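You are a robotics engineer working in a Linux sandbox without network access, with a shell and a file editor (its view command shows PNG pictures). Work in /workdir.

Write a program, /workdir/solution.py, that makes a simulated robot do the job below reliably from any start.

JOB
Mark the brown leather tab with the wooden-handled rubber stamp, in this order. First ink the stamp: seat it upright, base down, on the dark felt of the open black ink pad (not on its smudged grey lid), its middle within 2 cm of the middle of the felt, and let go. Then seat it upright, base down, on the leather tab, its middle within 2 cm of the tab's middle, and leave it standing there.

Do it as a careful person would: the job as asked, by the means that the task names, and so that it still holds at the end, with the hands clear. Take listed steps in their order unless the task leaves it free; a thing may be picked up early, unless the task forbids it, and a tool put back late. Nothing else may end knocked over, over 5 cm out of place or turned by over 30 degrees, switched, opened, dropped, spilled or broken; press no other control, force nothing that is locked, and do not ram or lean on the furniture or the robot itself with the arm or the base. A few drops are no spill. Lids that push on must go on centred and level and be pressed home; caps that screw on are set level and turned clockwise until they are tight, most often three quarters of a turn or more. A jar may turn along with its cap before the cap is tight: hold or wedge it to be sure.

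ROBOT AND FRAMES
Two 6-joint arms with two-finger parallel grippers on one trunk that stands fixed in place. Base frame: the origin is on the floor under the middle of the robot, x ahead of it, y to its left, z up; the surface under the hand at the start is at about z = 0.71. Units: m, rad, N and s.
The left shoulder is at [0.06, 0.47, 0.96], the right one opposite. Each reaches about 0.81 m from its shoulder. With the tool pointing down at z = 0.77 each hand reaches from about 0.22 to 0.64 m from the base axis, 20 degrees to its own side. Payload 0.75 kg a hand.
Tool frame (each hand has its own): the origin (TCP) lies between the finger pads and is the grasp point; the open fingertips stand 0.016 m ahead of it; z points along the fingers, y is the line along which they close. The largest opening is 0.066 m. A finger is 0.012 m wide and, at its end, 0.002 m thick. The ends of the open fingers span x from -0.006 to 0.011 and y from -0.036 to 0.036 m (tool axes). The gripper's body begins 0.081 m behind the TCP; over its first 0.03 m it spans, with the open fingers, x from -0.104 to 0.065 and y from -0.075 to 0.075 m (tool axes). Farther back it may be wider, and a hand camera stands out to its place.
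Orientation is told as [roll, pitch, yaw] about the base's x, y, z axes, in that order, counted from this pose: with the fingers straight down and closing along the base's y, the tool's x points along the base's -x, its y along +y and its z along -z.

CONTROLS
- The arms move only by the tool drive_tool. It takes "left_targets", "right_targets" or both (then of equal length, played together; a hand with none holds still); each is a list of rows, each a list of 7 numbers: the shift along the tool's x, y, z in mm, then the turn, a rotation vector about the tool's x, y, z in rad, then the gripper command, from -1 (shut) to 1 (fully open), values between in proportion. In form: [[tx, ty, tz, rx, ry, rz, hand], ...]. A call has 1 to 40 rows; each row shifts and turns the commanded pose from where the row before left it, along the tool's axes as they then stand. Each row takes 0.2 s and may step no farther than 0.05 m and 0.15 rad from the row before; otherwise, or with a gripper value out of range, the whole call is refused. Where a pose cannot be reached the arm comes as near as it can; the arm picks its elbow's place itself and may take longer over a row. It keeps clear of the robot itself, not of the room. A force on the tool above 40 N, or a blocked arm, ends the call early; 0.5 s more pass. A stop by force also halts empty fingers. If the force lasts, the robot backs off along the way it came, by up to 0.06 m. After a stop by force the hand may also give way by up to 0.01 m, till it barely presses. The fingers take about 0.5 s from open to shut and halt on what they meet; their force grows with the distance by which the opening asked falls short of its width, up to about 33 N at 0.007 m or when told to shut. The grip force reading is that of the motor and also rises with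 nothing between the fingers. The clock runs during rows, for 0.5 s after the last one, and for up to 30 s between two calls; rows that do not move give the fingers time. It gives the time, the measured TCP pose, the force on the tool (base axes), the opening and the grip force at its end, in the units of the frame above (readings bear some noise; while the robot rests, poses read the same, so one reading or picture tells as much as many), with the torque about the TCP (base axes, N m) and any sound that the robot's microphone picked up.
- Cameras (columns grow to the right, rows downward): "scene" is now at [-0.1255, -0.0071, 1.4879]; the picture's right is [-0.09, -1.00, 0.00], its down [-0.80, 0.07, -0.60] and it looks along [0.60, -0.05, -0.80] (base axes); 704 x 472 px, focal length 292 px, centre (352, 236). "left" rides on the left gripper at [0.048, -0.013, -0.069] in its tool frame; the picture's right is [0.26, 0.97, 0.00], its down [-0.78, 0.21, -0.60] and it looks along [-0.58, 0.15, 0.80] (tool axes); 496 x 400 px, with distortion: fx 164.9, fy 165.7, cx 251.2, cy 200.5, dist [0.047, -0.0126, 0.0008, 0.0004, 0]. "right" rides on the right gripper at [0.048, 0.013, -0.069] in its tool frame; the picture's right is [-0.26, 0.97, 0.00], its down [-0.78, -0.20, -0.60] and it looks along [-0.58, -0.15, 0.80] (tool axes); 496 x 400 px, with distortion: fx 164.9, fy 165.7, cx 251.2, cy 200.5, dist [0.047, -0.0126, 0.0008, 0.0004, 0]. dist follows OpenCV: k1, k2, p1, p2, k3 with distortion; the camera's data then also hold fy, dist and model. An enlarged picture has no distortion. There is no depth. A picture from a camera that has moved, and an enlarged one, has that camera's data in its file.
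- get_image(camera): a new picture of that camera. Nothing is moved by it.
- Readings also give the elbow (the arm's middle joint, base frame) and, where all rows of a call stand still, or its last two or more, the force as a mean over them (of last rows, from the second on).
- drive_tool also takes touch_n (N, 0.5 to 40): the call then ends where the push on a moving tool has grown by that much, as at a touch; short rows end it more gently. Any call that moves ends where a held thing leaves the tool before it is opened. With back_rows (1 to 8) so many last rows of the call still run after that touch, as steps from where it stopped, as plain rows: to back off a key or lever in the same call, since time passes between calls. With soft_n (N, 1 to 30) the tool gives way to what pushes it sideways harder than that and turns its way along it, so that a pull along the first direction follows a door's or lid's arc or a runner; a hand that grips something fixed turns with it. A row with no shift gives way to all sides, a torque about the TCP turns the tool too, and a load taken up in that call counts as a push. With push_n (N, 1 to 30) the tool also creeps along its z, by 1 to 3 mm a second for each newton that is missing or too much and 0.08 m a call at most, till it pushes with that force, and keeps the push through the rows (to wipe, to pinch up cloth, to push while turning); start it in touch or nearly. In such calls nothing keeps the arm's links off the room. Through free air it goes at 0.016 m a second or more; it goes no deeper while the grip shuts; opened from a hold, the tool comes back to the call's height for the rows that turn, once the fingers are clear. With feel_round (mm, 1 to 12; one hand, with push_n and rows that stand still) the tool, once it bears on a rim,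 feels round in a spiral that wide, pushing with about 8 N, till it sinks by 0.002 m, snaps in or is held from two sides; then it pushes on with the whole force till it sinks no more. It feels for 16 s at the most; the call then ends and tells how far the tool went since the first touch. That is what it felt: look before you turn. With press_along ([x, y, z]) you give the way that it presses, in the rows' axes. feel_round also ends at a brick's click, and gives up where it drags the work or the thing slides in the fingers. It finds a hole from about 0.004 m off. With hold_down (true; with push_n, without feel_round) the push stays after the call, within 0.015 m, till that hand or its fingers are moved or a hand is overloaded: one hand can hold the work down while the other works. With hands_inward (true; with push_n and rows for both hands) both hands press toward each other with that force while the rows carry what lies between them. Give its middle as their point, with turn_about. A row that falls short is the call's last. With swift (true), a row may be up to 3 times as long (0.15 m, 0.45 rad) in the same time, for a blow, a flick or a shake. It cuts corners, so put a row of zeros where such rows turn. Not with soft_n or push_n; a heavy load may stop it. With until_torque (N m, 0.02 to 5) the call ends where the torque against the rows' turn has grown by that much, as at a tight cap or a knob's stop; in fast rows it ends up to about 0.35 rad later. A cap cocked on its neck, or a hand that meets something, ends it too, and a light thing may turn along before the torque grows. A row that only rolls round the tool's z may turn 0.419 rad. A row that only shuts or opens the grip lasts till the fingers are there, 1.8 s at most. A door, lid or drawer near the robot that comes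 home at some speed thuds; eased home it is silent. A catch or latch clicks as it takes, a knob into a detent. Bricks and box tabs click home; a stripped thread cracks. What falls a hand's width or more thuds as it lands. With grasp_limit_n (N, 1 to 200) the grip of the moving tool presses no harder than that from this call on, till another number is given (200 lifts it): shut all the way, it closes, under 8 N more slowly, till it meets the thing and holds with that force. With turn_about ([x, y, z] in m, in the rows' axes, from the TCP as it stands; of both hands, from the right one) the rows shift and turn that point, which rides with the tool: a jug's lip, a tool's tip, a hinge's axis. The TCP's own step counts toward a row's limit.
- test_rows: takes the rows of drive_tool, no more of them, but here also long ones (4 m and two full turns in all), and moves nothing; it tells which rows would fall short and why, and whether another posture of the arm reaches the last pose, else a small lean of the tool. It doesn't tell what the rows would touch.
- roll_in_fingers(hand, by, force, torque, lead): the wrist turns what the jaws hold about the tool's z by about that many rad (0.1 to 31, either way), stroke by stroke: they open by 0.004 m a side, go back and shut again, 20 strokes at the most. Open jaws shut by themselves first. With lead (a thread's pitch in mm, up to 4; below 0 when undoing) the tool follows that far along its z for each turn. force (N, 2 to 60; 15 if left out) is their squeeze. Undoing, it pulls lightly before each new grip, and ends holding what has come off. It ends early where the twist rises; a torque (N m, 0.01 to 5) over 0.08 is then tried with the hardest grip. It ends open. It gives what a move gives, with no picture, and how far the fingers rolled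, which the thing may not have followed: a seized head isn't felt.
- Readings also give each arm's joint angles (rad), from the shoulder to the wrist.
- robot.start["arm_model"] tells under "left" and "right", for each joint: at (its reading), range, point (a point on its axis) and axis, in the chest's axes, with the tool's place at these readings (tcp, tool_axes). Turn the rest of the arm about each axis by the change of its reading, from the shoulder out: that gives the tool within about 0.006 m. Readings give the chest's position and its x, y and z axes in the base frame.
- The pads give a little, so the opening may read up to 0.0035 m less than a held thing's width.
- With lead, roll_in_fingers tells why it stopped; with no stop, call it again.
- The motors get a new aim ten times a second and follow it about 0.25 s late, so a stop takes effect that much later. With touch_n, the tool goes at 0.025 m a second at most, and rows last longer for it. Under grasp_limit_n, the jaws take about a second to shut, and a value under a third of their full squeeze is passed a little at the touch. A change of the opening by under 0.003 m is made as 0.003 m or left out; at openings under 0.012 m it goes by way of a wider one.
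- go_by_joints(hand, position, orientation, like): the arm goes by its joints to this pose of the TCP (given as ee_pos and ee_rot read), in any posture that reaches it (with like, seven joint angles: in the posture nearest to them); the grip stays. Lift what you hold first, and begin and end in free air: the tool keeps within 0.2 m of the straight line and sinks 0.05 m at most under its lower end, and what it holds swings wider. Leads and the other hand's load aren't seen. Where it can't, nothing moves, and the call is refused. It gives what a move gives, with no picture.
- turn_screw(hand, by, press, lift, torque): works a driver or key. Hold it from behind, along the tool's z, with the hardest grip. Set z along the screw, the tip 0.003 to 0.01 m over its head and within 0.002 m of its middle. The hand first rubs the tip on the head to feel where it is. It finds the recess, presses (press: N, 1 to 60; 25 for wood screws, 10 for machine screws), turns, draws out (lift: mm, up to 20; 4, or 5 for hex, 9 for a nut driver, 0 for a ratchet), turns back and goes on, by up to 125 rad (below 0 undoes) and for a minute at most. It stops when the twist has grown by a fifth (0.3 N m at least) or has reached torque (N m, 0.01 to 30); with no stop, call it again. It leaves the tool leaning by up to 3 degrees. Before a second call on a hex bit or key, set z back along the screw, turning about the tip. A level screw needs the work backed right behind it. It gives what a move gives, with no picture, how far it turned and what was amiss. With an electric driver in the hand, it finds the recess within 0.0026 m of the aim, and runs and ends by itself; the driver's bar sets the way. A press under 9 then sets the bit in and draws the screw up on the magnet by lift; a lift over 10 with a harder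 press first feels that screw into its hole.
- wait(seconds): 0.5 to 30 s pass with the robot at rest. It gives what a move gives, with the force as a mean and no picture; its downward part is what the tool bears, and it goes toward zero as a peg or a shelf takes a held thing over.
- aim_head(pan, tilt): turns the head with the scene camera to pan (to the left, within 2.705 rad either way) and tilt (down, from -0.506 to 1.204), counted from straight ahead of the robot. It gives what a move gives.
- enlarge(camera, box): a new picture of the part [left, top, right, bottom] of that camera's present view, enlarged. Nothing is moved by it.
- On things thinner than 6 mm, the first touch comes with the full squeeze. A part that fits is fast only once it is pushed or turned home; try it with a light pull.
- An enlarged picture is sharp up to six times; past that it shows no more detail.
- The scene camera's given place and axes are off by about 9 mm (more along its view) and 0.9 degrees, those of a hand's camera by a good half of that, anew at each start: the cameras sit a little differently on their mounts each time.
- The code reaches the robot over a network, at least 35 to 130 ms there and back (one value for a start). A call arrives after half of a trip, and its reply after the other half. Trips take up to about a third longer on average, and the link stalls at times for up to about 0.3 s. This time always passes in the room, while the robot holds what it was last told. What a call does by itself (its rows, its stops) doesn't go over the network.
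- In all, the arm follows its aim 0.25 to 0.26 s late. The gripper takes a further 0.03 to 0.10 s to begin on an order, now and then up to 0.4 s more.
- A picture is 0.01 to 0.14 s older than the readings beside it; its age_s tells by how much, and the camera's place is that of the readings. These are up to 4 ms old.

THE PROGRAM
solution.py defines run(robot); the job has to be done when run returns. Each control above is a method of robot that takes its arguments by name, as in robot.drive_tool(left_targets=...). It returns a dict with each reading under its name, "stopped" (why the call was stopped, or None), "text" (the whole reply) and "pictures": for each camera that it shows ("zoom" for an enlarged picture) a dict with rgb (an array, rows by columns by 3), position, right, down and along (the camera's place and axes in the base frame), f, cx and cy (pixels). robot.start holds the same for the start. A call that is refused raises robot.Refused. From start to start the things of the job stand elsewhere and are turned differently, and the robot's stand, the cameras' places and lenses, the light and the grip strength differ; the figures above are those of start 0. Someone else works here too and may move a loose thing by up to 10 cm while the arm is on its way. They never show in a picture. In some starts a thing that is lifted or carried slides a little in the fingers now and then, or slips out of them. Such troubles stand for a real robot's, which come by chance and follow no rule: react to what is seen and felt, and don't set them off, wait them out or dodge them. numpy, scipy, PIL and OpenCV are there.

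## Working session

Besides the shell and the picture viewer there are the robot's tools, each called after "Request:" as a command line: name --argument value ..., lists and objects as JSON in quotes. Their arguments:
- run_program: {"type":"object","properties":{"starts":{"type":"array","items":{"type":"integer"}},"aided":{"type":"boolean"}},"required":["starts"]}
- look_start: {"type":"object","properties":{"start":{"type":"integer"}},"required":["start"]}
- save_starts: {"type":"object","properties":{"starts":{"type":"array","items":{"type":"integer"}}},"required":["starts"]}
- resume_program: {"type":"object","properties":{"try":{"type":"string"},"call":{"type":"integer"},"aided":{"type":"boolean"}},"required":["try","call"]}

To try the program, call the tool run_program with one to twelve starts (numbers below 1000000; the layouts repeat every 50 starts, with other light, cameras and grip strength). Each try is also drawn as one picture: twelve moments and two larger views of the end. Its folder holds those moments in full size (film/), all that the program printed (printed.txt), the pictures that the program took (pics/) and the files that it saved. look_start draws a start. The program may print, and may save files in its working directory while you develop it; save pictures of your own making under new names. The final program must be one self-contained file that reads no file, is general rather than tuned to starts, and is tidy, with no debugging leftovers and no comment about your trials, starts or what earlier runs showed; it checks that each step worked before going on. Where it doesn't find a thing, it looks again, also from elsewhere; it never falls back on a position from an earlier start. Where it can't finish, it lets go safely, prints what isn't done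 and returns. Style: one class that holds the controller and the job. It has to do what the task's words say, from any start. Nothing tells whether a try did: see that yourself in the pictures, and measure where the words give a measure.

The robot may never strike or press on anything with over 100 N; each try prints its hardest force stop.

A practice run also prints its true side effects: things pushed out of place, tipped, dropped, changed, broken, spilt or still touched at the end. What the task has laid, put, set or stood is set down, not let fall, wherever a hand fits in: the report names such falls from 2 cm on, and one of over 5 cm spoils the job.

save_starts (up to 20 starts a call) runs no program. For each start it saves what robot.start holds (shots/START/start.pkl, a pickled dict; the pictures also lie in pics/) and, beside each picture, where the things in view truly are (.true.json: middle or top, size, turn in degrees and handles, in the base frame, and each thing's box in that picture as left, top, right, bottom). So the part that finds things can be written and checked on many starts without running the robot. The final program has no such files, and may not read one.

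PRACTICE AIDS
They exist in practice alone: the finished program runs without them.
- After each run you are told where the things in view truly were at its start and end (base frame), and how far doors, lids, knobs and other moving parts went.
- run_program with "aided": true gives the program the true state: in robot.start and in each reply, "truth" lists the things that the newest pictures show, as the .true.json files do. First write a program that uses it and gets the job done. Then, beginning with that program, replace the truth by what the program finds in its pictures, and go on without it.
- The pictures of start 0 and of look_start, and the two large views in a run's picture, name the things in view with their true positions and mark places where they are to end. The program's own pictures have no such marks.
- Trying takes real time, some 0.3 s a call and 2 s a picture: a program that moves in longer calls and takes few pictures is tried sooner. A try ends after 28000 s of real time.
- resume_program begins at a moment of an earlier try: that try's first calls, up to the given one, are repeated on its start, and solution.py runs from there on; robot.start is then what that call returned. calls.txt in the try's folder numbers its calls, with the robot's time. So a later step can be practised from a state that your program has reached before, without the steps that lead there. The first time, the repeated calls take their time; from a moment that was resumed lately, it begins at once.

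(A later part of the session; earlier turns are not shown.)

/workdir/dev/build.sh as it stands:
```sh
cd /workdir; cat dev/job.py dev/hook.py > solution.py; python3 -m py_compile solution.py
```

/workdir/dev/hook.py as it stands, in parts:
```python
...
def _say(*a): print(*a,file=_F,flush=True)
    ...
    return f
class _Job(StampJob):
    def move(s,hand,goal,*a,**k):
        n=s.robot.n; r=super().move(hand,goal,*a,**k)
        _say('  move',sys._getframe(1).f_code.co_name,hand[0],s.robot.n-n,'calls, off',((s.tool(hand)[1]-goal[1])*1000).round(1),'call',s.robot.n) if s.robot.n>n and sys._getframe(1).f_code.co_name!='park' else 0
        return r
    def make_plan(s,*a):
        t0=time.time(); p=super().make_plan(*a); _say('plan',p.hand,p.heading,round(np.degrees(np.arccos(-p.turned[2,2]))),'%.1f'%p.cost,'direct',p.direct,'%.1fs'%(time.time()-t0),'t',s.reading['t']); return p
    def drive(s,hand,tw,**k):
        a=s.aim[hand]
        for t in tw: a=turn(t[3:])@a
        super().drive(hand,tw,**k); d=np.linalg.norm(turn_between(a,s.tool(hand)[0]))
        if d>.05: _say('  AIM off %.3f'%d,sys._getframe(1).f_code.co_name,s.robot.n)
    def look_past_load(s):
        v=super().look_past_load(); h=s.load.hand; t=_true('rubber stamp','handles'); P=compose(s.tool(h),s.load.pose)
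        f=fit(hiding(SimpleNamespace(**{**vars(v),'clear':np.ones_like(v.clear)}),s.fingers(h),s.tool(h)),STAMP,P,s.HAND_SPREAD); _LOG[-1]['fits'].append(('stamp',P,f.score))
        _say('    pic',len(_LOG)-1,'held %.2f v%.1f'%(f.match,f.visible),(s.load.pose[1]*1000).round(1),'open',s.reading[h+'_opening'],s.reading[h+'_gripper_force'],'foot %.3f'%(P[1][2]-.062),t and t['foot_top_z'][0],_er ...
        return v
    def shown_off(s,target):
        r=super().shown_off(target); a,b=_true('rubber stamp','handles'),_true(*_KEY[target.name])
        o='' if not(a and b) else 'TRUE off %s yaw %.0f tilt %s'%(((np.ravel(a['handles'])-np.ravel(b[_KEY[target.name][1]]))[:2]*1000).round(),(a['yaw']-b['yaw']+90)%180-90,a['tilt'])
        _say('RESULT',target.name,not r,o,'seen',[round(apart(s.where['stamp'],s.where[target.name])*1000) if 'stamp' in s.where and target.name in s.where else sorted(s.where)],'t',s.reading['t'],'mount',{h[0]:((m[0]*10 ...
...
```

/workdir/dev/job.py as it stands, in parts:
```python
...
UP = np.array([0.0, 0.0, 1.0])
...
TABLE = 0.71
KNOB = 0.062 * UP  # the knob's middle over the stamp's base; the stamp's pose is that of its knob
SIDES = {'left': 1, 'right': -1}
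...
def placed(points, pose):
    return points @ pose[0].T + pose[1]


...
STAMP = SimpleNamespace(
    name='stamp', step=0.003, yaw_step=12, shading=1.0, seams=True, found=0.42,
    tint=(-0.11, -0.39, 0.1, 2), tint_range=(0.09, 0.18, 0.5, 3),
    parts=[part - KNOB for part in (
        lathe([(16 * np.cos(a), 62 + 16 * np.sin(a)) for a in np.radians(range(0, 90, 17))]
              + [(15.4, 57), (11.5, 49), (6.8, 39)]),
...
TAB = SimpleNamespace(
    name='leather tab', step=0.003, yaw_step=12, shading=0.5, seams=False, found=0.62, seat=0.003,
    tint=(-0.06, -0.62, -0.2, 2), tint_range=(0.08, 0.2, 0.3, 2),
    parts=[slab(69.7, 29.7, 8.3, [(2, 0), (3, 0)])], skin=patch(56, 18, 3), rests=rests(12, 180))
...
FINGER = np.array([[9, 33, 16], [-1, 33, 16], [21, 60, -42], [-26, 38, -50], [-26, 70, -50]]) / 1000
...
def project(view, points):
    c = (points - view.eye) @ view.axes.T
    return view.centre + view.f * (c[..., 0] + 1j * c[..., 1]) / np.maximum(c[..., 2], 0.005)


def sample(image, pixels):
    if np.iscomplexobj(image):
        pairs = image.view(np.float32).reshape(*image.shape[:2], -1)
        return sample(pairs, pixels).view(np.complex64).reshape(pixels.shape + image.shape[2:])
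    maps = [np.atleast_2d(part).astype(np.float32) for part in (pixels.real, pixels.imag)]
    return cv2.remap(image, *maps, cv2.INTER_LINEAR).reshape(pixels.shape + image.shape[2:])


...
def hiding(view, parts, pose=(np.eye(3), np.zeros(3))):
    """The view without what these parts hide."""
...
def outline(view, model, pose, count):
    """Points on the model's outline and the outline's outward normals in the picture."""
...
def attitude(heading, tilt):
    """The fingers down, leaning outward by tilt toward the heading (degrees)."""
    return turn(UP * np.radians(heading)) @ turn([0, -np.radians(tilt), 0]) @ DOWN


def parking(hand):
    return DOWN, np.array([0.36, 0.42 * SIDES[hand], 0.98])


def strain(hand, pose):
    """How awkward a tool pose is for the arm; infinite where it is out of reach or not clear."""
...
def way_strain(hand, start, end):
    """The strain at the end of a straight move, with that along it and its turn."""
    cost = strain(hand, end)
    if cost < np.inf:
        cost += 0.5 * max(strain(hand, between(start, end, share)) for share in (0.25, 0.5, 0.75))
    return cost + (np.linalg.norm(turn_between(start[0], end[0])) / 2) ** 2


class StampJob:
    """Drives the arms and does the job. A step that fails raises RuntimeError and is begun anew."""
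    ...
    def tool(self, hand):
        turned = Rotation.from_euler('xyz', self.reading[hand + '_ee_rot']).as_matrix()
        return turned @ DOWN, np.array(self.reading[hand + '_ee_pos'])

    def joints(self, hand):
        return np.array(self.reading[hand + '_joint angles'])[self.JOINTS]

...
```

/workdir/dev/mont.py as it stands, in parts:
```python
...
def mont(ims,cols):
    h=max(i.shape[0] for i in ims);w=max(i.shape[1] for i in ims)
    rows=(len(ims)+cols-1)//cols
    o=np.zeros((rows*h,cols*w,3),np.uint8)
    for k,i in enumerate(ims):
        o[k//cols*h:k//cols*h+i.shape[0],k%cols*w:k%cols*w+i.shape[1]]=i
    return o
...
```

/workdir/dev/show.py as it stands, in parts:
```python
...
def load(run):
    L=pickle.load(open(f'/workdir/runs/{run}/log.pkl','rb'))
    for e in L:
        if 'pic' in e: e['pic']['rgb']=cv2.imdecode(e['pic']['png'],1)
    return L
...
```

View /workdir/runs/022_start196/film.png

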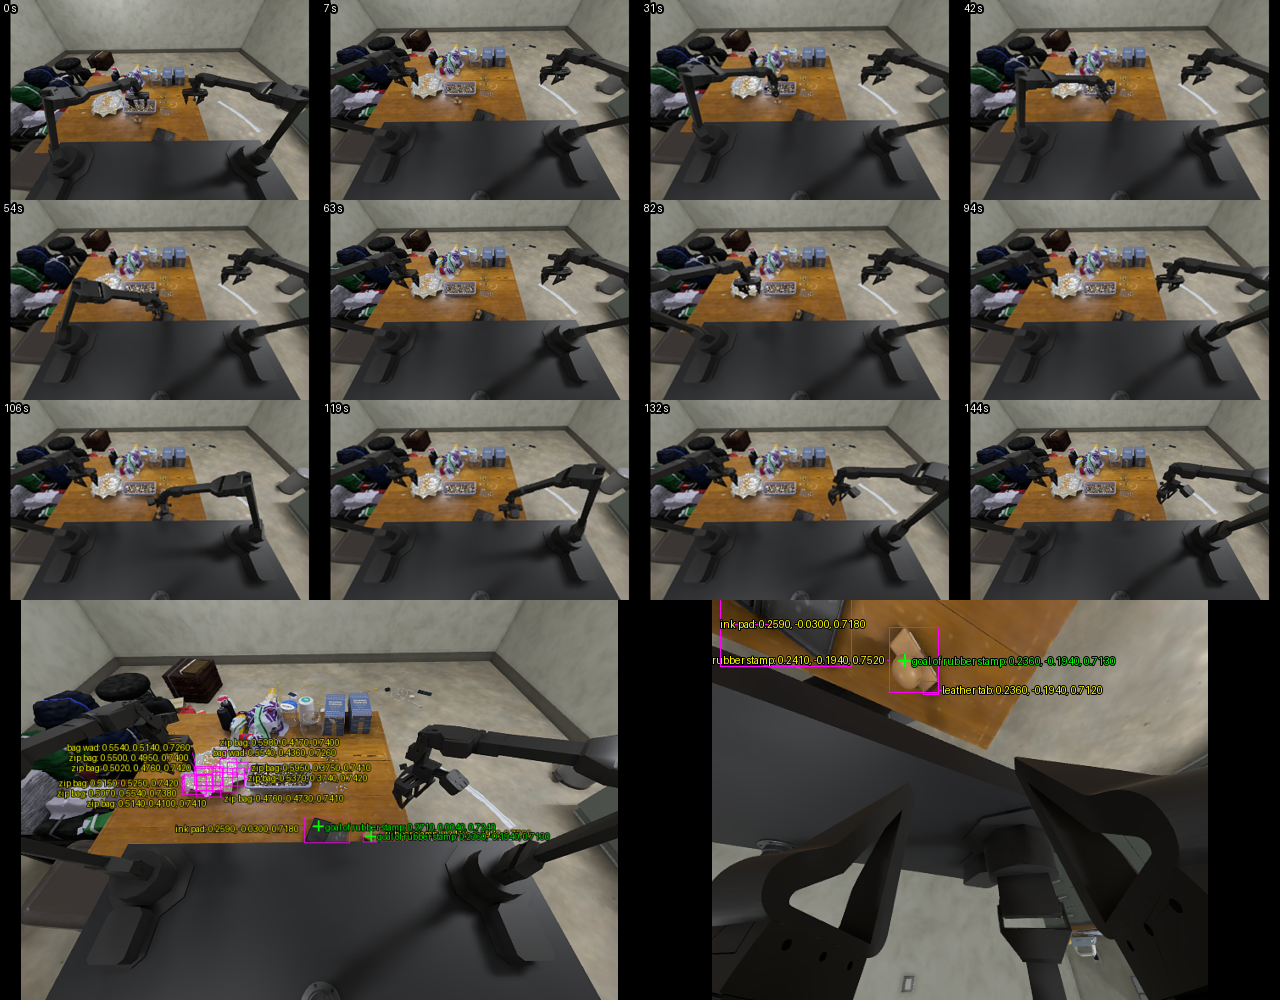

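```bash
cd /workdir; sh dev/build.sh; ls runs/022_start210/pics | grep png | head -48 | tr '\n' ' '; echo; ls runs/022_start196/pics | grep png | tr '\n' ' '; cat dev/view.py | head -30; cat dev/mont.py
```

```text
000_left.png 000_right.png 000_scene.png 006_scene.png 007_zoom.png 008_zoom.png 013_zoom.png 016_zoom.png 018_zoom.png 020_zoom.png 024_zoom.png 028_zoom.png 031_zoom.png 037_zoom.png 041_zoom.png 049_scene.png 050_zoom.png 051_zoom.png 058_zoom.png 060_zoom.png 062_zoom.png 065_zoom.png 070_zoom.png 080_scene.png 081_zoom.png 082_zoom.png 086_zoom.png 092_zoom.png 098_zoom.png 104_zoom.png 110_zoom.png 116_zoom.png 121_zoom.png 124_zoom.png 127_scene.png 128_zoom.png 129_zoom.png 133_zoom.png 139_zoom.png 145_zoom.png 151_zoom.png 157_zoom.png 163_zoom.png 167_zoom.png 171_zoom.png 173_scene.png 174_zoom.png 175_zoom.png 
000_left.png 000_right.png 000_scene.png 007_scene.png 008_zoom.png 009_zoom.png 013_zoom.png 017_zoom.png 019_zoom.png 021_zoom.png 023_zoom.png 029_zoom.png 034_zoom.png 038_zoom.png 043_zoom.png 047_zoom.png 053_scene.png 054_zoom.png 055_zoom.png 059_zoom.png 065_zoom.png 073_zoom.png 075_zoom.png 077_zoom.png 080_zoom.png 082_zoom.png 086_zoom.png 091_zoom.png 093_zoom.png 098_zoom.png 103_zoom.png import sys; sys.path.insert(0,'/workdir/dev')
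from show import load,mont
from dr import *
M={m.name:m for m in(STAMP,PAD,TAB)}; COL={'stamp':(255,255,0),'ink pad':(0,255,0),'leather tab':(0,0,255)}
def tool(r,h): return Rotation.from_euler('xyz',r[h+'_ee_rot']).as_matrix()@DOWN,np.array(r[h+'_ee_pos'])
def getview(e,mount=None):
    v=make_view(e['pic']); h=e['cam']
    if h=='scene': return hiding(v,[DECK])
    T=tool(e['r'],h); v.eye+=T[0]@(mount or e['mount'])[h][0]; F=FINGER+[0,(e['r'][h+'_opening']-.066)/2,0]
    return hiding(v,[F,F*[1,-1,1]],T)
if __name__=='__main__':
    cols,sc=int(sys.argv[1]),float(sys.argv[2]); ims=[]
    for a in sys.argv[3:]:
        run,idx=a.split(':'); L=load(run); I=[]
        for k in idx.split(','):
            I+=list(range(int(k.split('-')[0]),int(k.split('-')[-1])+1))
        for i in I:
            if i>=len(L): continue
            e=L[i]; v=getview(e,L[min(i+1,len(L)-1)]['mount']); im=e['pic']['rgb'][:,:,::-1].copy()
            for n,pose,s in e['fits']:
                if s>.3:
                    draw(im,v,M[n],pose,COL[n]); q=project(v,pose[1]); cv2.putText(im,'%.2f'%s,(int(np.clip(q.real+30,0,440)),int(np.clip(q.imag,20,380))),0,.6,COL[n],2)
            im=cv2.resize(im,None,fx=sc*496/im.shape[1],fy=sc*496/im.shape[1],interpolation=cv2.INTER_AREA); cv2.putText(im,f"{run} {i}",(3,14),0,0.45,(0,255,255),1)
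            H=int(round(394*sc)); im=np.pad(im,((0,max(0,H-im.shape[0])),(0,0),(0,0)))[:H]; ims.append(im)
    cv2.imwrite('/workdir/dev/m1.png',mont(ims,cols))
import pickle,sys,numpy as np,cv2
def mont(ims,cols):
    h=max(i.shape[0] for i in ims);w=max(i.shape[1] for i in ims)
    rows=(len(ims)+cols-1)//cols
    o=np.zeros((rows*h,cols*w,3),np.uint8)
    for k,i in enumerate(ims):
        o[k//cols*h:k//cols*h+i.shape[0],k%cols*w:k%cols*w+i.shape[1]]=i
    return o
if __name__=='__main__':
    cam=sys.argv[1]; ss=[int(x) for x in sys.argv[3:]]
    ims=[]
    for s in ss:
        d=pickle.load(open(f'shots/{s}/start.pkl','rb'))
        im=d['pictures'][cam]['rgb'][:,:,::-1].copy()
        cv2.putText(im,str(s),(5,25),0,0.8,(0,255,255),2)
        ims.append(im)
    cv2.imwrite(sys.argv[2],mont(ims,3 if cam=='scene' else 4))
```

```bash
cd /workdir; cat > dev/pics.py <<'EOF'
import sys,cv2,glob
sys.path.insert(0,'/workdir/dev')
from mont import mont
run,cols,w=sys.argv[1],int(sys.argv[2]),int(sys.argv[3]); ims=[]
for k in sys.argv[4:]:
    im=cv2.imread(glob.glob(f'/workdir/runs/{run}/pics/{int(k):03d}_*.png')[0]); im=cv2.resize(im,None,fx=w/im.shape[1],fy=w/im.shape[1],interpolation=cv2.INTER_AREA)
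    cv2.putText(im,k,(3,14),0,.5,(0,255,255),1); ims.append(im)
cv2.imwrite('/workdir/dev/m1.png',mont(ims,cols))
EOF
python3 dev/pics.py 022_start210 4 400 41 50 58 60 62 65 70 81 86 92 110 116
```

```text
(no output)
```

View /workdir/dev/m1.png

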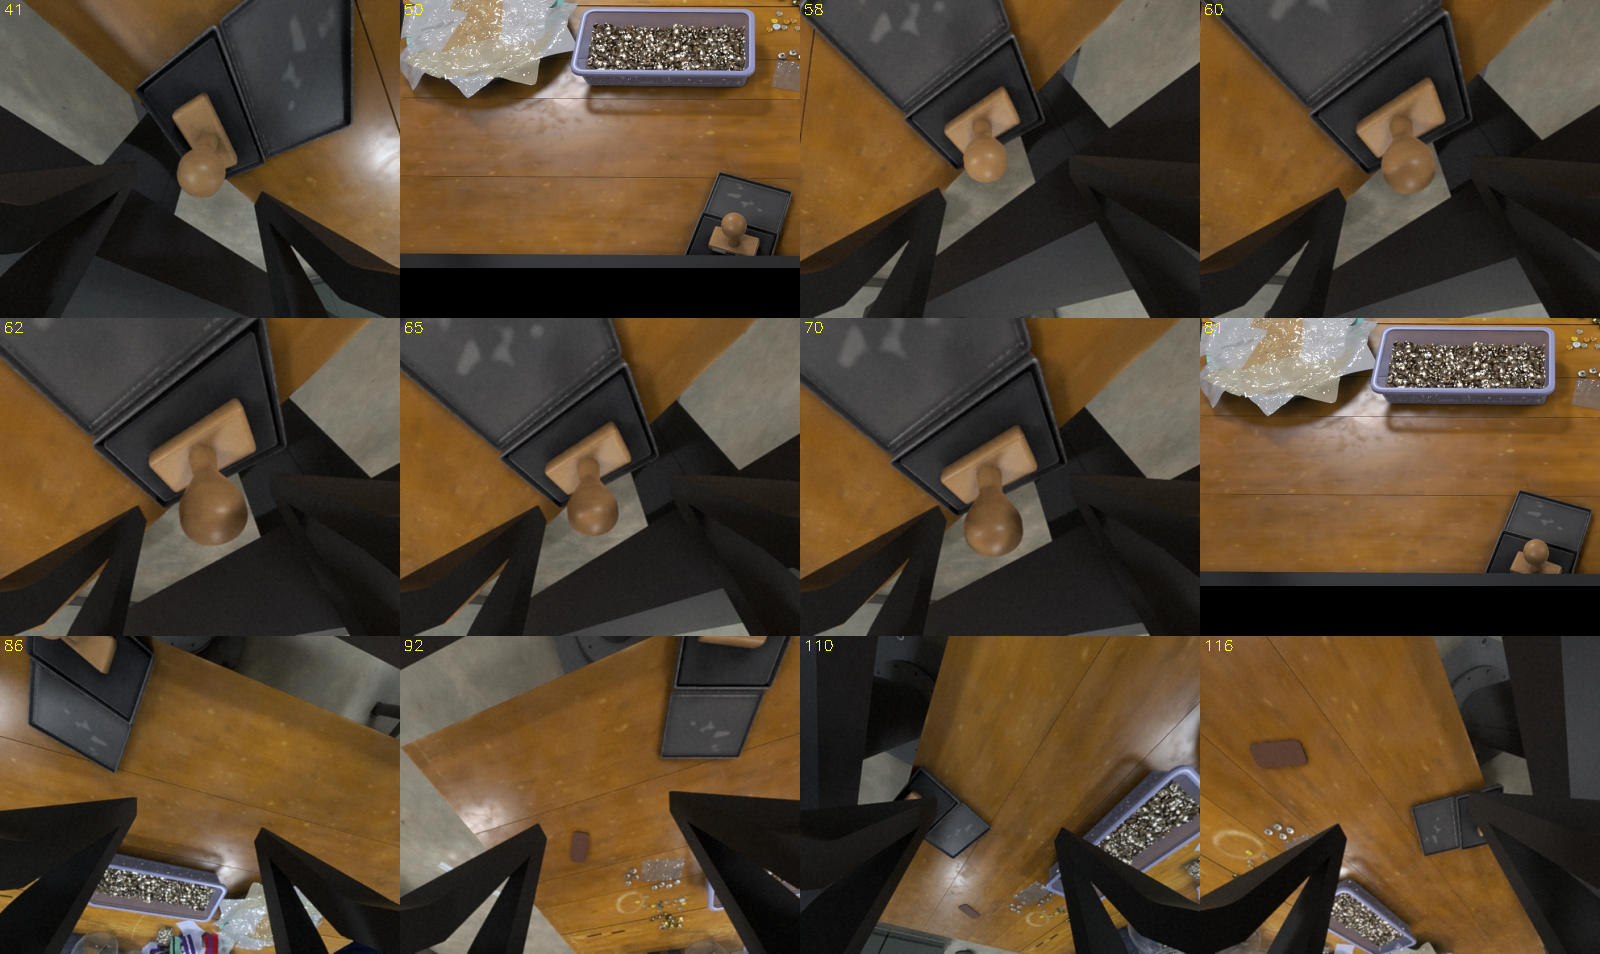

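```bash
cd /workdir; python3 - <<'EOF'
s=open('dev/hook.py').read()
if 'JOINTS?' not in s:
    s=s.replace("""        n=s.robot.n; r=super().move(hand,goal,*a,**k)
""","""        n=s.robot.n
        try: r=super().move(hand,goal,*a,**k)
        except RuntimeError as e:
            _say('  MOVE FAILED',sys._getframe(1).f_code.co_name,e,'JOINTS?',s.joints(hand).round(2),'at',(s.tool(hand)[1]*1000).round(),'goal',(goal[1]*1000).round()); raise
""")
    s=s.replace("'call',s.robot.n) if s.robot.n>n","'call',s.robot.n,'q',s.joints(hand).round(2)) if s.robot.n>n")
    s=s.replace("class _Job(StampJob):\n","class _Job(StampJob):\n    ATTEMPTS=5\n")
    open('dev/hook.py','w').write(s)
EOF
sh dev/build.sh; python3 - <<'EOF'
import pickle,glob
d=pickle.load(open(glob.glob('/workdir/shots/*/start.pkl')[0],'rb'))
print(d['arm_model']['right']['range'], d['arm_model']['right']['at'])
EOF
```

```text
[[-3.05433, 3.05433], [-1.81514, 1.22173], [0.0, 0.0], [0.03491, 3.10669], [-3.05433, 3.05433], [-1.8326, 2.19911], [-3.05433, 3.05433]] [0.51958, 0.17698, 0.0, 1.57743, -0.00017, 1.39975, 0.51871]
```

Request:
run_program --starts '[196,210]' --aided true

```text
start 196: the program ran to its end; ended at 377 s after 236 calls; force stops 0; side effects: none; picture: runs/023_start196/film.png
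truly, at the start (base frame, m): rubber stamp middle [0.402, 0.181, 0.749], turned -90.0 degrees; ink pad top [0.271, 0.004, 0.724], turned 160.0 degrees; middle of the leather tab top [0.236, -0.194, 0.713], turned -32.0 degrees; snap tray middle [0.532, 0.173, 0.734], turned -90.0 degrees; snap fastener middle [0.489, -0.118, 0.712], turned -53.0 degrees; snap fastener middle [0.478, -0.101, 0.712], turned -56.0 degrees; ink pad middle [0.259, -0.03, 0.718], turned 160.0 degrees; leather tab middle [0.236, -0.194, 0.712], turned -122.0 degrees; snap fastener middle [0.511, -0.12, 0.712], turned -86.0 degrees; snap fastener middle [0.499, -0.101, 0.712], turned -85.0 degrees; zip bag middle [0.496, -0.041, 0.711], its own corners [[0.458, -0.079, 0.711], [0.516, -0.091, 0.711], [0.534, -0.008, 0.711], [0.475, 0.004, 0.711]], 100% lying open; zip bag middle [0.537, 0.374, 0.742], its own corners [[0.543, 0.436, 0.738], [0.482, 0.404, 0.746], [0.528, 0.314, 0.739], [0.59, 0.349, 0.745]], 100% lying open; zip bag middle [0.514, 0.41, 0.741], its own corners [[0.463, 0.457, 0.749], [0.457, 0.372, 0.732], [0.561, 0.363, 0.747], [0.568, 0.448, 0.739]], 100% lying open; zip bag middle [0.595, 0.375, 0.741], its own corners [[0.639, 0.413, 0.734], [0.57, 0.428, 0.739], [0.551, 0.34, 0.749], [0.621, 0.327, 0.753]], 100% lying open; shank button middle [0.662, -0.089, 0.714], turned -45.0 degrees; zip bag middle [0.598, 0.417, 0.74], its own corners [[0.534, 0.441, 0.744], [0.548, 0.372, 0.743], [0.657, 0.393, 0.737], [0.642, 0.46, 0.752]], 100% lying open
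truly, at the end (base frame, m): rubber stamp middle [0.236, -0.196, 0.752], turned 58.0 degrees; ink pad top [0.272, 0.004, 0.724], turned 160.0 degrees; middle of the leather tab top [0.236, -0.194, 0.713], turned -32.0 degrees; leather tab middle [0.236, -0.194, 0.712], turned -122.0 degrees; zip bag middle [0.476, 0.473, 0.741], its own corners [[0.532, 0.484, 0.737], [0.482, 0.532, 0.746], [0.42, 0.465, 0.746], [0.474, 0.419, 0.746]], 100% lying open; zip bag middle [0.514, 0.41, 0.741], its own corners [[0.463, 0.457, 0.749], [0.457, 0.372, 0.732], [0.561, 0.363, 0.747], [0.568, 0.448, 0.739]], 100% lying open; zip bag middle [0.502, 0.476, 0.742], its own corners [[0.492, 0.414, 0.743], [0.555, 0.442, 0.744], [0.513, 0.536, 0.741], [0.451, 0.503, 0.751]], 100% lying open; ink pad middle [0.259, -0.03, 0.718], turned 160.0 degrees; zip bag middle [0.537, 0.374, 0.742], its own corners [[0.543, 0.436, 0.738], [0.482, 0.404, 0.746], [0.528, 0.314, 0.739], [0.59, 0.349, 0.745]], 100% lying open; zip bag middle [0.515, 0.525, 0.742], its own corners [[0.54, 0.464, 0.739], [0.58, 0.532, 0.74], [0.492, 0.583, 0.751], [0.455, 0.514, 0.751]], 100% lying open; snap fastener middle [0.478, -0.101, 0.712], turned -56.0 degrees; snap fastener middle [0.489, -0.118, 0.712], turned -53.0 degrees; zip bag middle [0.507, 0.554, 0.738], its own corners [[0.509, 0.492, 0.736], [0.565, 0.534, 0.738], [0.508, 0.61, 0.725], [0.453, 0.566, 0.724]], 97% lying open; zip bag middle [0.55, 0.495, 0.74], its own corners [[0.553, 0.428, 0.738], [0.615, 0.48, 0.74], [0.549, 0.559, 0.747], [0.489, 0.505, 0.741]], 100% lying open; bag wad middle [0.554, 0.436, 0.726], turned -93.0 degrees; snap fastener middle [0.499, -0.101, 0.712], turned -85.0 degrees
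The stamp stands on the ink pad.
Beginning the step anew: the leather tab is no longer where it was seen.
Beginning the step anew: the leather tab is no longer where it was seen.
Beginning the step anew: the leather tab is no longer where it was seen.
Not done: the stamp was not seated on the leather tab.

start 210: the program ran to its end; ended at 211 s after 115 calls; force stops 0; side effects: none; picture: runs/023_start210/film.png
truly, at the start (base frame, m): rubber stamp middle [0.468, 0.11, 0.749], turned -90.0 degrees; ink pad top [0.241, 0.014, 0.724], turned -107.0 degrees; middle of the leather tab top [0.439, -0.236, 0.713], turned 62.0 degrees; leather tab middle [0.439, -0.236, 0.712], turned -28.0 degrees; ink pad middle [0.276, 0.003, 0.718], turned -107.0 degrees; snap fastener middle [0.539, -0.167, 0.712], turned -53.0 degrees; snap fastener middle [0.561, -0.17, 0.712], turned -86.0 degrees; zip bag middle [0.546, -0.091, 0.711], its own corners [[0.508, -0.129, 0.711], [0.566, -0.141, 0.711], [0.584, -0.058, 0.711], [0.525, -0.045, 0.711]], 100% lying open; snap tray middle [0.582, 0.124, 0.734], turned -90.0 degrees; shank button middle [0.712, -0.139, 0.714], turned -45.0 degrees; shank button middle [0.71, -0.121, 0.714], turned 34.0 degrees; zip bag middle [0.587, 0.324, 0.742], its own corners [[0.593, 0.386, 0.738], [0.532, 0.354, 0.746], [0.578, 0.265, 0.739], [0.64, 0.299, 0.745]], 100% lying open; zip bag middle [0.564, 0.36, 0.741], its own corners [[0.513, 0.407, 0.749], [0.507, 0.322, 0.732], [0.611, 0.313, 0.747], [0.617, 0.398, 0.739]], 100% lying open
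truly, at the end (base frame, m): rubber stamp middle [0.441, -0.24, 0.752], turned 153.0 degrees; ink pad top [0.241, 0.014, 0.724], turned -107.0 degrees; middle of the leather tab top [0.439, -0.236, 0.713], turned 62.0 degrees; zip bag middle [0.526, 0.423, 0.741], its own corners [[0.582, 0.434, 0.737], [0.532, 0.482, 0.746], [0.47, 0.415, 0.746], [0.524, 0.369, 0.746]], 100% lying open; zip bag middle [0.552, 0.426, 0.742], its own corners [[0.542, 0.364, 0.743], [0.605, 0.392, 0.744], [0.563, 0.486, 0.741], [0.501, 0.453, 0.751]], 100% lying open; zip bag middle [0.564, 0.36, 0.741], its own corners [[0.513, 0.407, 0.749], [0.507, 0.322, 0.732], [0.611, 0.313, 0.747], [0.617, 0.398, 0.739]], 100% lying open; zip bag middle [0.565, 0.475, 0.742], its own corners [[0.59, 0.414, 0.739], [0.63, 0.483, 0.74], [0.542, 0.533, 0.751], [0.505, 0.464, 0.751]], 100% lying open; zip bag middle [0.557, 0.504, 0.738], its own corners [[0.559, 0.443, 0.736], [0.615, 0.484, 0.738], [0.558, 0.56, 0.725], [0.503, 0.516, 0.724]], 97% lying open; leather tab middle [0.439, -0.236, 0.712], turned -28.0 degrees; zip bag middle [0.6, 0.445, 0.74], its own corners [[0.603, 0.378, 0.738], [0.665, 0.43, 0.74], [0.599, 0.509, 0.747], [0.539, 0.455, 0.741]], 100% lying open; zip bag middle [0.587, 0.324, 0.742], its own corners [[0.593, 0.386, 0.738], [0.532, 0.354, 0.746], [0.578, 0.265, 0.739], [0.64, 0.299, 0.745]], 100% lying open; bag wad middle [0.604, 0.386, 0.726], turned -93.0 degrees; bag wad middle [0.604, 0.464, 0.726], turned -87.0 degrees; zip bag middle [0.621, 0.501, 0.743], its own corners [[0.582, 0.542, 0.748], [0.569, 0.483, 0.743], [0.657, 0.462, 0.743], [0.67, 0.521, 0.738]], 100% lying open; zip bag middle [0.65, 0.44, 0.741], its own corners [[0.65, 0.503, 0.737], [0.591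, 0.463, 0.744], [0.647, 0.38, 0.737], [0.706, 0.42, 0.748]], 100% lying open; zip bag middle [0.648, 0.368, 0.74], its own corners [[0.584, 0.391, 0.744], [0.597, 0.322, 0.743], [0.706, 0.343, 0.737], [0.692, 0.41, 0.752]], 100% lying open
The stamp stands on the ink pad.
Beginning the step anew: the fingers did not close on the knob.
The stamp stands on the leather tab.
```

```bash
cd /workdir; cp dev/job.py solution.py; echo ---210; cut -c1-150 runs/023_start210/trace.txt | awk '/RESULT ink/{f=1} f' | head -42; echo ---196;  cut -c1-150 runs/023_start196/trace.txt | awk '/RESULT ink/{f=1} f' | grep -v "home_in" | head -42
```

```text
---210
RESULT ink pad True TRUE off [-1. -2.] yaw -1 tilt 0 seen [['leather tab', 'stamp']] t 98.5 mount {'l': (array([1.1, 1.4, 1.5]), 0.85), 'r': (array([0
plan right 150 16 22.0 direct True 0.3s t 98.5
  move hover r 4 calls, off [-1.3 -0.9 -2.5] call 56 q [ 1.09  0.65  1.37  0.3   1.15 -1.66]
    pic 14 stamp 9 0.74 v1.0 [248.   2. 796.] err [  8. -10.  11.] yaw 3 lean 3/0 0.1s
plan right 150 16 3.5 direct True 0.1s t 127.5
  move home_in r 1 calls, off [ 2.1 -0.3  0.4] call 58 q [ 1.06  0.68  1.34  0.31  1.14 -1.7 ]
    pic 15 stamp 9 0.74 v1.0 [252.  -7. 803.] err [ 12. -19.  18.] yaw 3 lean 2/0 0.1s
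  move home_in r 1 calls, off [ 0.3  1.3 -3.3] call 60 q [ 1.05  0.65  1.38  0.31  1.13 -1.7 ]
    pic 16 stamp 9 0.74 v1.0 [252.  -8. 802.] err [ 12. -20.  17.] yaw 3 lean 2/0 0.2s
  move home_in r 1 calls, off [-0.4 -1.   3.4] call 62 q [ 1.06  0.68  1.41  0.31  1.07 -1.71]
    pic 17 stamp 9 0.72 v1.0 [250.  -7. 802.] err [ 10. -19.  17.] yaw 3 lean 2/0 0.1s
  move home_in r 1 calls, off [ 1.1  0.1 -0.3] call 64 q [ 1.08  0.72  1.42  0.33  1.02 -1.72]
    pic 18 stamp 9 0.70 v1.0 [248.  -8. 802.] err [  8. -20.  17.] yaw 3 lean 2/0 0.1s
    pic 19 ink pad 60 0.74 v0.6 [222.   7. 716.] err [-19.  -7.   6.] yaw -1 lean 0/None 2.3s
    pic 20 ink pad 60 0.76 v0.6 [221.   7. 717.] err [-20.  -7.   7.] yaw -1 lean 0/None 1.6s
    pic 19 stamp 75 0.42 v0.3 [223.  -0. 773.] err [ -9.  -7. -12.] yaw -1 lean 0/0 7.3s
    pic 20 stamp 75 0.42 v0.3 [223.  -0. 773.] err [ -9.  -7. -12.] yaw -1 lean 0/0 6.3s
    pic 20 leather tab 15 0.94 v1.0 [ 419. -244.  711.] err [-20.  -8.   2.] yaw -0 lean 0/0 0.7s
plan right 150 24 18.0 direct True 0.3s t 145.6
  move hover r 4 calls, off [-2.3 -0.4  1.5] call 79 q [ 1.02  0.64  1.43  0.45  1.14 -1.81]
    pic 21 stamp 9 0.69 v1.0 [245. -14. 798.] err [ 13. -21.  13.] yaw 2 lean 3/0 0.2s
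plan right 135 8 5.7 direct True 0.1s t 173.5
  move hover r 1 calls, off [ 0.6  0.1 -6. ] call 81 q [ 1.12  0.55  1.45  0.13  1.1  -1.3 ]
    pic 22 stamp 9 0.71 v1.0 [235.  13. 778.] err [ 3.  6. -7.] yaw 3 lean 3/0 0.2s
plan right 150 24 11.5 direct True 0.2s t 175.5
  move hover r 1 calls, off [3.3 2.  5.4] call 83 q [ 1.01  0.68  1.32  0.45  1.18 -1.79]
    pic 23 stamp 9 0.72 v1.0 [233.  12. 774.] err [  1.   5. -11.] yaw 2 lean 2/0 0.2s
plan right 150 24 11.2 direct True 0.2s t 177.8
  move home_in r 1 calls, off [-0.8 -0.1 -0.6] call 85 q [ 1.04  0.74  1.36  0.48  1.1  -1.82]
    pic 24 stamp 9 0.66 v1.0 [228.  14. 773.] err [ -4.   7. -12.] yaw 2 lean 3/0 0.2s
  move home_in r 1 calls, off [-0.4  0.1 -0. ] call 87 q [ 1.07  0.78  1.37  0.49  1.04 -1.82]
    pic 25 stamp 9 0.68 v1.0 [226.  14. 774.] err [ -6.   7. -11.] yaw 3 lean 3/0 0.2s
  move home_in r 1 calls, off [ 0.7 -1.3 -0.1] call 89 q [ 1.09  0.82  1.38  0.5   1.   -1.82]
    pic 26 stamp 9 0.68 v1.0 [225.  14. 775.] err [ -7.   7. -10.] yaw 3 lean 3/0 0.3s
  move lift r 2 calls, off [0.3 2.8 0.4] call 93 q [ 1.09  0.75  1.37  0.49  1.04 -1.78]
    pic 27 held 0.65 v0.8 [ -1.4  -0.  -10. ] open 0.0227 31.0 foot 0.748 0.76 err [ -8.   6. -11.] yaw 2 lean 3/1 Fz -7.2
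  move bring_over r 4 calls, off [ 1.8 -0.7 -0.3] call 98 q [ 0.54  0.41  2.05  0.72  0.35 -1.09]
    pic 28 held 0.64 v0.8 [  0.7  -3.3 -10.9] open 0.0227 30.9 foot 0.749 0.755 err [ 1.  4. -7.] yaw 3 lean 0/3 Fz -8.5
    pic 28 leather tab 9 0.89 v1.0 [ 445. -236.  707.] err [ 6.  0. -2.] yaw 3 lean 3/0 0.2s
  move bring_over r 1 calls, off [-0.7  3.8  0.2] call 100 q [ 0.47  0.46  2.    0.73  0.37 -1.23]
    pic 29 held 0.62 v0.8 [  0.7  -3.3 -10.9] open 0.0227 31.1 foot 0.737 0.744 err [ 1.  5. -7.] yaw 2 lean 3/1 Fz 3.0
  move set_down r 1 calls, off [ 0.6 -0.6 -0.5] call 102 q [ 0.46  0.52  2.    0.85  0.33 -1.38]
---196
RESULT ink pad True TRUE off [1. 1.] yaw 1 tilt 0 seen [1] t 68.4 mount {'l': (array([-4.1,  2. ,  4.5]), 0.83), 'r': (array([0., 0., 0.]), 0.0)}
  move look_round l 2 calls, off [ 3.6  0.7 -0.6] call 48 q [0.92 0.23 1.75 0.   1.16 0.92]
    pic 14 leather tab 15 0.64 v0.7 [276.   9. 707.] err [ 40. 203.  -2.] yaw -81 lean 1/0 1.0s
plan right 120 16 6.9 direct True 0.2s t 96.1
  move hover r 3 calls, off [ 0.9 -0.4  2.2] call 54 q [ 1.07  0.53  1.52  0.28  0.96 -1.17]
    pic 15 stamp 9 0.73 v1.0 [276.  -0. 777.] err [ 4. -5. -8.] yaw -1 lean 2/0 0.2s
plan right 60 0 -3.5 direct True 0.4s t 102.2
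  move hover r 2 calls, off [-0.6 -0.4 -0.3] call 57 q [1.14 0.69 1.25 0.   1.2  0.09]
    pic 16 stamp 9 0.70 v1.0 [277.  -5. 785.] err [  5. -10.  -0.] yaw -1 lean 3/0 0.2s
plan right 60 0 -5.6 direct True 0.2s t 106.6
    pic 17 stamp 9 0.71 v1.0 [278.  -4. 783.] err [ 6. -9. -2.] yaw -1 lean 3/0 0.2s
    pic 18 stamp 9 0.68 v1.0 [278.  -3. 782.] err [ 6. -8. -3.] yaw -1 lean 3/0 0.2s
    pic 19 stamp 9 0.73 v1.0 [278.  -2. 782.] err [ 6. -7. -3.] yaw -1 lean 3/0 0.2s
  move lift r 1 calls, off [-0.5 -0.1 -4.4] call 66 q [1.14 0.78 1.27 0.   1.12 0.1 ]
    pic 20 held 0.70 v0.7 [-0.7 -0.  -9.6] open 0.025 32.8 foot 0.743 0.748 err [ 5. -6. -4.] yaw -1 lean 4/1 Fz -8.9
  move bring_over r 3 calls, off [-0.6 -0.6  0.8] call 70 q [1.05 0.87 1.08 0.01 1.17 0.06]
    pic 21 held 0.69 v0.7 [-0.7 -0.  -9.6] open 0.025 33.2 foot 0.745 0.75 err [ 5. -6. -5.] yaw -1 lean 1/2 Fz -0.4
    pic 21 leather tab 9 0.03 v0.6 [303.  35. 715.] err [ 67. 229.   6.] yaw -79 lean 1/0 0.1s
    pic 21 leather tab 93 0.12 v0.5 [425. 102. 719.] err [189. 296.  10.] yaw -54 lean 1/0 1.7s
  move bring_over r 2 calls, off [-1.  -0.9 -2.2] call 73 q [1.14 0.88 1.07 0.01 1.16 0.16]
    pic 22 held 0.67 v0.7 [-0.7 -0.  -9.6] open 0.025 33.2 foot 0.742 0.747 err [ 6. -6. -4.] yaw -1 lean 1/2 Fz 4.3
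    pic 22 leather tab 9 0.14 v0.5 [286.  43. 707.] err [ 50. 237.  -2.] yaw -79 lean 1/0 0.1s
    pic 22 leather tab 93 0.12 v0.4 [404. 125. 706.] err [168. 319.  -3.] yaw 40 lean 2/0 1.2s
  move bring_over r 1 calls, off [-0.7 -2.4  1.6] call 75 q [ 1.24  0.9   1.02 -0.    1.2   0.25]
    pic 23 held 0.68 v0.7 [-0.7 -0.  -9.6] open 0.025 33.1 foot 0.746 0.752 err [ 6. -7. -5.] yaw -1 lean 1/2 Fz 1.3
    pic 23 leather tab 9 0.22 v0.7 [310.  41. 702.] err [ 74. 235.  -7.] yaw -79 lean 2/0 0.1s
    pic 23 leather tab 93 0.22 v0.6 [297.  47. 700.] err [ 61. 241.  -9.] yaw -78 lean 0/0 1.4s
    pic 24 held 0.68 v0.7 [-0.7 -0.  -9.6] open 0.025 33.1 foot 0.746 0.751 err [ 6. -8. -5.] yaw -1 lean 1/2 Fz 1.3
  move stand_at r 1 calls, off [-2.3  2.4 -3.2] call 78 q [1.14 0.77 1.27 0.   1.12 0.09]
  move set_down r 2 calls, off [-1.  -0.8  0.1] call 80 q [ 1.14  0.78  1.31 -0.    1.05  0.09]
    pic 25 held 0.71 v0.7 [ -0.6   0.2 -11.3] open 0.025 32.7 foot 0.721 0.724 err [ 5. -7. -2.] yaw -1 lean 3/0 Fz 9.9
  move set_down r 2 calls, off [0.3 0.  0.8] call 87 q [1.14 0.71 1.26 0.01 1.16 0.08]
    pic 26 ink pad 60 0.53 v0.4 [248.   6. 710.] err [-23.   2.   0.] yaw 1 lean 0/None 2.6s
    pic 27 ink pad 60 0.55 v0.5 [247.   6. 712.] err [-24.   2.   2.] yaw 1 lean 0/None 1.6s
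    pic 26 stamp 75 0.65 v0.8 [249.   9. 787.] err [-24.   0.   2.] yaw 1 lean 0/0 7.5s
    pic 27 stamp 75 0.69 v0.8 [249.   9. 787.] err [-24.   0.   2.] yaw 0 lean 0/0 5.6s
  move look_round l 2 calls, off [ 6.3 -4.2  9.1] call 96 q [ 0.93  0.22  1.73 -0.02  1.17  0.94]
    pic 28 leather tab 15 0.72 v0.7 [278.  14. 706.] err [ 42. 208.  -3.] yaw -81 lean 1/0 1.0s
plan right 120 16 6.8 direct True 0.2s t 173.8
  move hover r 3 calls, off [ 4.3  0.9 -1.1] call 102 q [ 1.07  0.56  1.49  0.28  0.97 -1.18]
    pic 29 stamp 9 0.72 v1.0 [277.   2. 782.] err [ 4. -7. -3.] yaw -0 lean 2/0 0.2s
plan right 90 0 -2.2 direct True 0.5s t 179.9
```

```bash
cd /workdir; export OMP_NUM_THREADS=1; grep -o "mount.*" runs/023_start210/trace.txt; cat > dev/cover.py <<'EOF'
import sys,json,glob; sys.path.insert(0,'/workdir/dev')
from job import *
np.set_printoptions(suppress=True,linewidth=200)
CAM={'left':([0.048,-0.013,-0.069],[[.26,.97,0],[-.78,.21,-.6],[-.58,.15,.8]]),'right':([0.048,0.013,-0.069],[[-.26,.97,0],[-.78,-.2,-.6],[-.58,-.15,.8]])}
if len(sys.argv)>1 and sys.argv[1]=='heading':
    for k in (91,98,103):
        d=json.load(open(f'runs/022_start196/pics/{k:03d}_zoom.json')); R=np.array([d['right'],d['down'],d['along']]).T@np.array(CAM['right'][1])
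        print(k,'heading',np.degrees(np.arctan2(-R[1,0],-R[0,0])).round(),np.round(d['position'],3))
    sys.exit()
d=json.load(open('runs/022_start196/pics/091_zoom.json')); shape=cv2.imread('runs/022_start196/pics/091_zoom.png').shape[:2]
def view(hand,x,y,h,z=.21):
    T=attitude(h*SIDES[hand],0),np.array([x,y*SIDES[hand],TABLE+z])
    v=SimpleNamespace(eye=placed(np.array(CAM[hand][0]),T),axes=np.array(CAM[hand][1])@T[0].T,f=d['f'],centre=complex(d['cx'],d['cy']),clear=np.ones(shape,np.float32))
    return hiding(v,[FINGER,FINGER*[1,-1,1]],T),strain(hand,T),way_strain(hand,parking(hand),T)
def vis(v,m,x,y):
    P=(np.eye(3),np.array([x,y,TABLE])+(KNOB+UP*.014 if m is STAMP else 0))
    return sample(v.clear,project(v,outline(v,m,P,40)[0])).mean()
L=eval(sys.argv[1]) if len(sys.argv)>1 else StampJob.LOOKOUTS
V=[view(h,*l) for l in L for h in SIDES]; print([(round(v[1],1),round(v[2],1)) for v in V[::2]])
ys=np.arange(.48,-.01,-.04); print('      y',ys.round(2))
for m in (STAMP,TAB):
    for x in (.2,.23,.26,.3,.36,.42,.48,.54):
        row=[]
        for y in ys:
            a=[vis(v[0],m,x,y) for v in V]; k=next((i for i,b in enumerate(a) if b>.9),None)
            row.append(' %d'%(k//2) if k is not None else '.%d'%int(10*max(a)))
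        print(m.name[:5],x,*row,sep='\t')
EOF
python3 dev/cover.py heading; python3 dev/cover.py
```

```text
mount {'l': (array([1.1, 1.4, 1.5]), 0.85), 'r': (array([0., 0., 0.]), 0.0)}
mount {'l': (array([1.1, 1.4, 1.5]), 0.85), 'r': (array([-3.9, -1.3,  4.8]), 0.94)}
91 heading -179.0 [ 0.285 -0.188  0.857]
98 heading -180.0 [ 0.303 -0.21   0.817]
103 heading -180.0 [ 0.319 -0.21   0.872]
[(np.float64(0.3), np.float64(0.5)), (np.float64(0.5), np.float64(1.0)), (np.float64(0.1), np.float64(0.5)), (np.float64(0.0), np.float64(0.0))]
      y [0.48 0.44 0.4  0.36 0.32 0.28 0.24 0.2  0.16 0.12 0.08 0.04 0.  ]
stamp	0.2	.6	 1	 1	 1	.6	.8	 0	.7	 2	 2	 2	.4	.0
stamp	0.23	.7	 1	 1	.8	.8	 0	 0	 0	 0	 0	.7	.6	.4
stamp	0.26	 1	 1	 1	.9	 0	 0	 0	 0	 0	 0	 0	 0	 0
stamp	0.3	 1	 1	 1	 0	 0	 0	 0	 0	 0	 0	 0	 0	 0
stamp	0.36	 1	 0	 0	 1	 1	 1	 1	 0	 0	 0	 1	 1	 1
stamp	0.42	 1	 1	 3	 3	 1	 1	 0	 0	 0	 0	 1	 1	 2
stamp	0.48	 1	 1	 3	 3	.8	 0	 0	 0	 0	 0	 0	 2	 2
stamp	0.54	 3	 1	 3	 3	 0	 0	 0	 0	 0	 0	 0	 2	.6
leath	0.2	.6	 1	 1	 1	 0	 0	 0	.8	 2	 2	 2	.7	.2
leath	0.23	 1	 1	 1	 0	 0	 0	 0	 0	 0	 0	 2	.6	.5
leath	0.26	 1	 1	 0	 0	 0	 0	 0	 0	 0	 0	 0	 0	 0
leath	0.3	 1	 0	 0	 0	 0	 0	 0	 0	 0	 0	 0	 0	 0
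leath	0.36	 0	 0	 0	 1	 1	 1	 0	 0	 0	 0	 0	 0	 0
leath	0.42	 1	 1	 1	 2	 1	 1	 0	 0	 0	 0	 1	 1	 1
leath	0.48	 1	 1	 1	 2	 2	 0	 0	 0	 0	 0	 0	 1	 1
leath	0.54	 1	 1	 3	 2	 0	 0	 0	 0	 0	 0	 0	 1	 1
```

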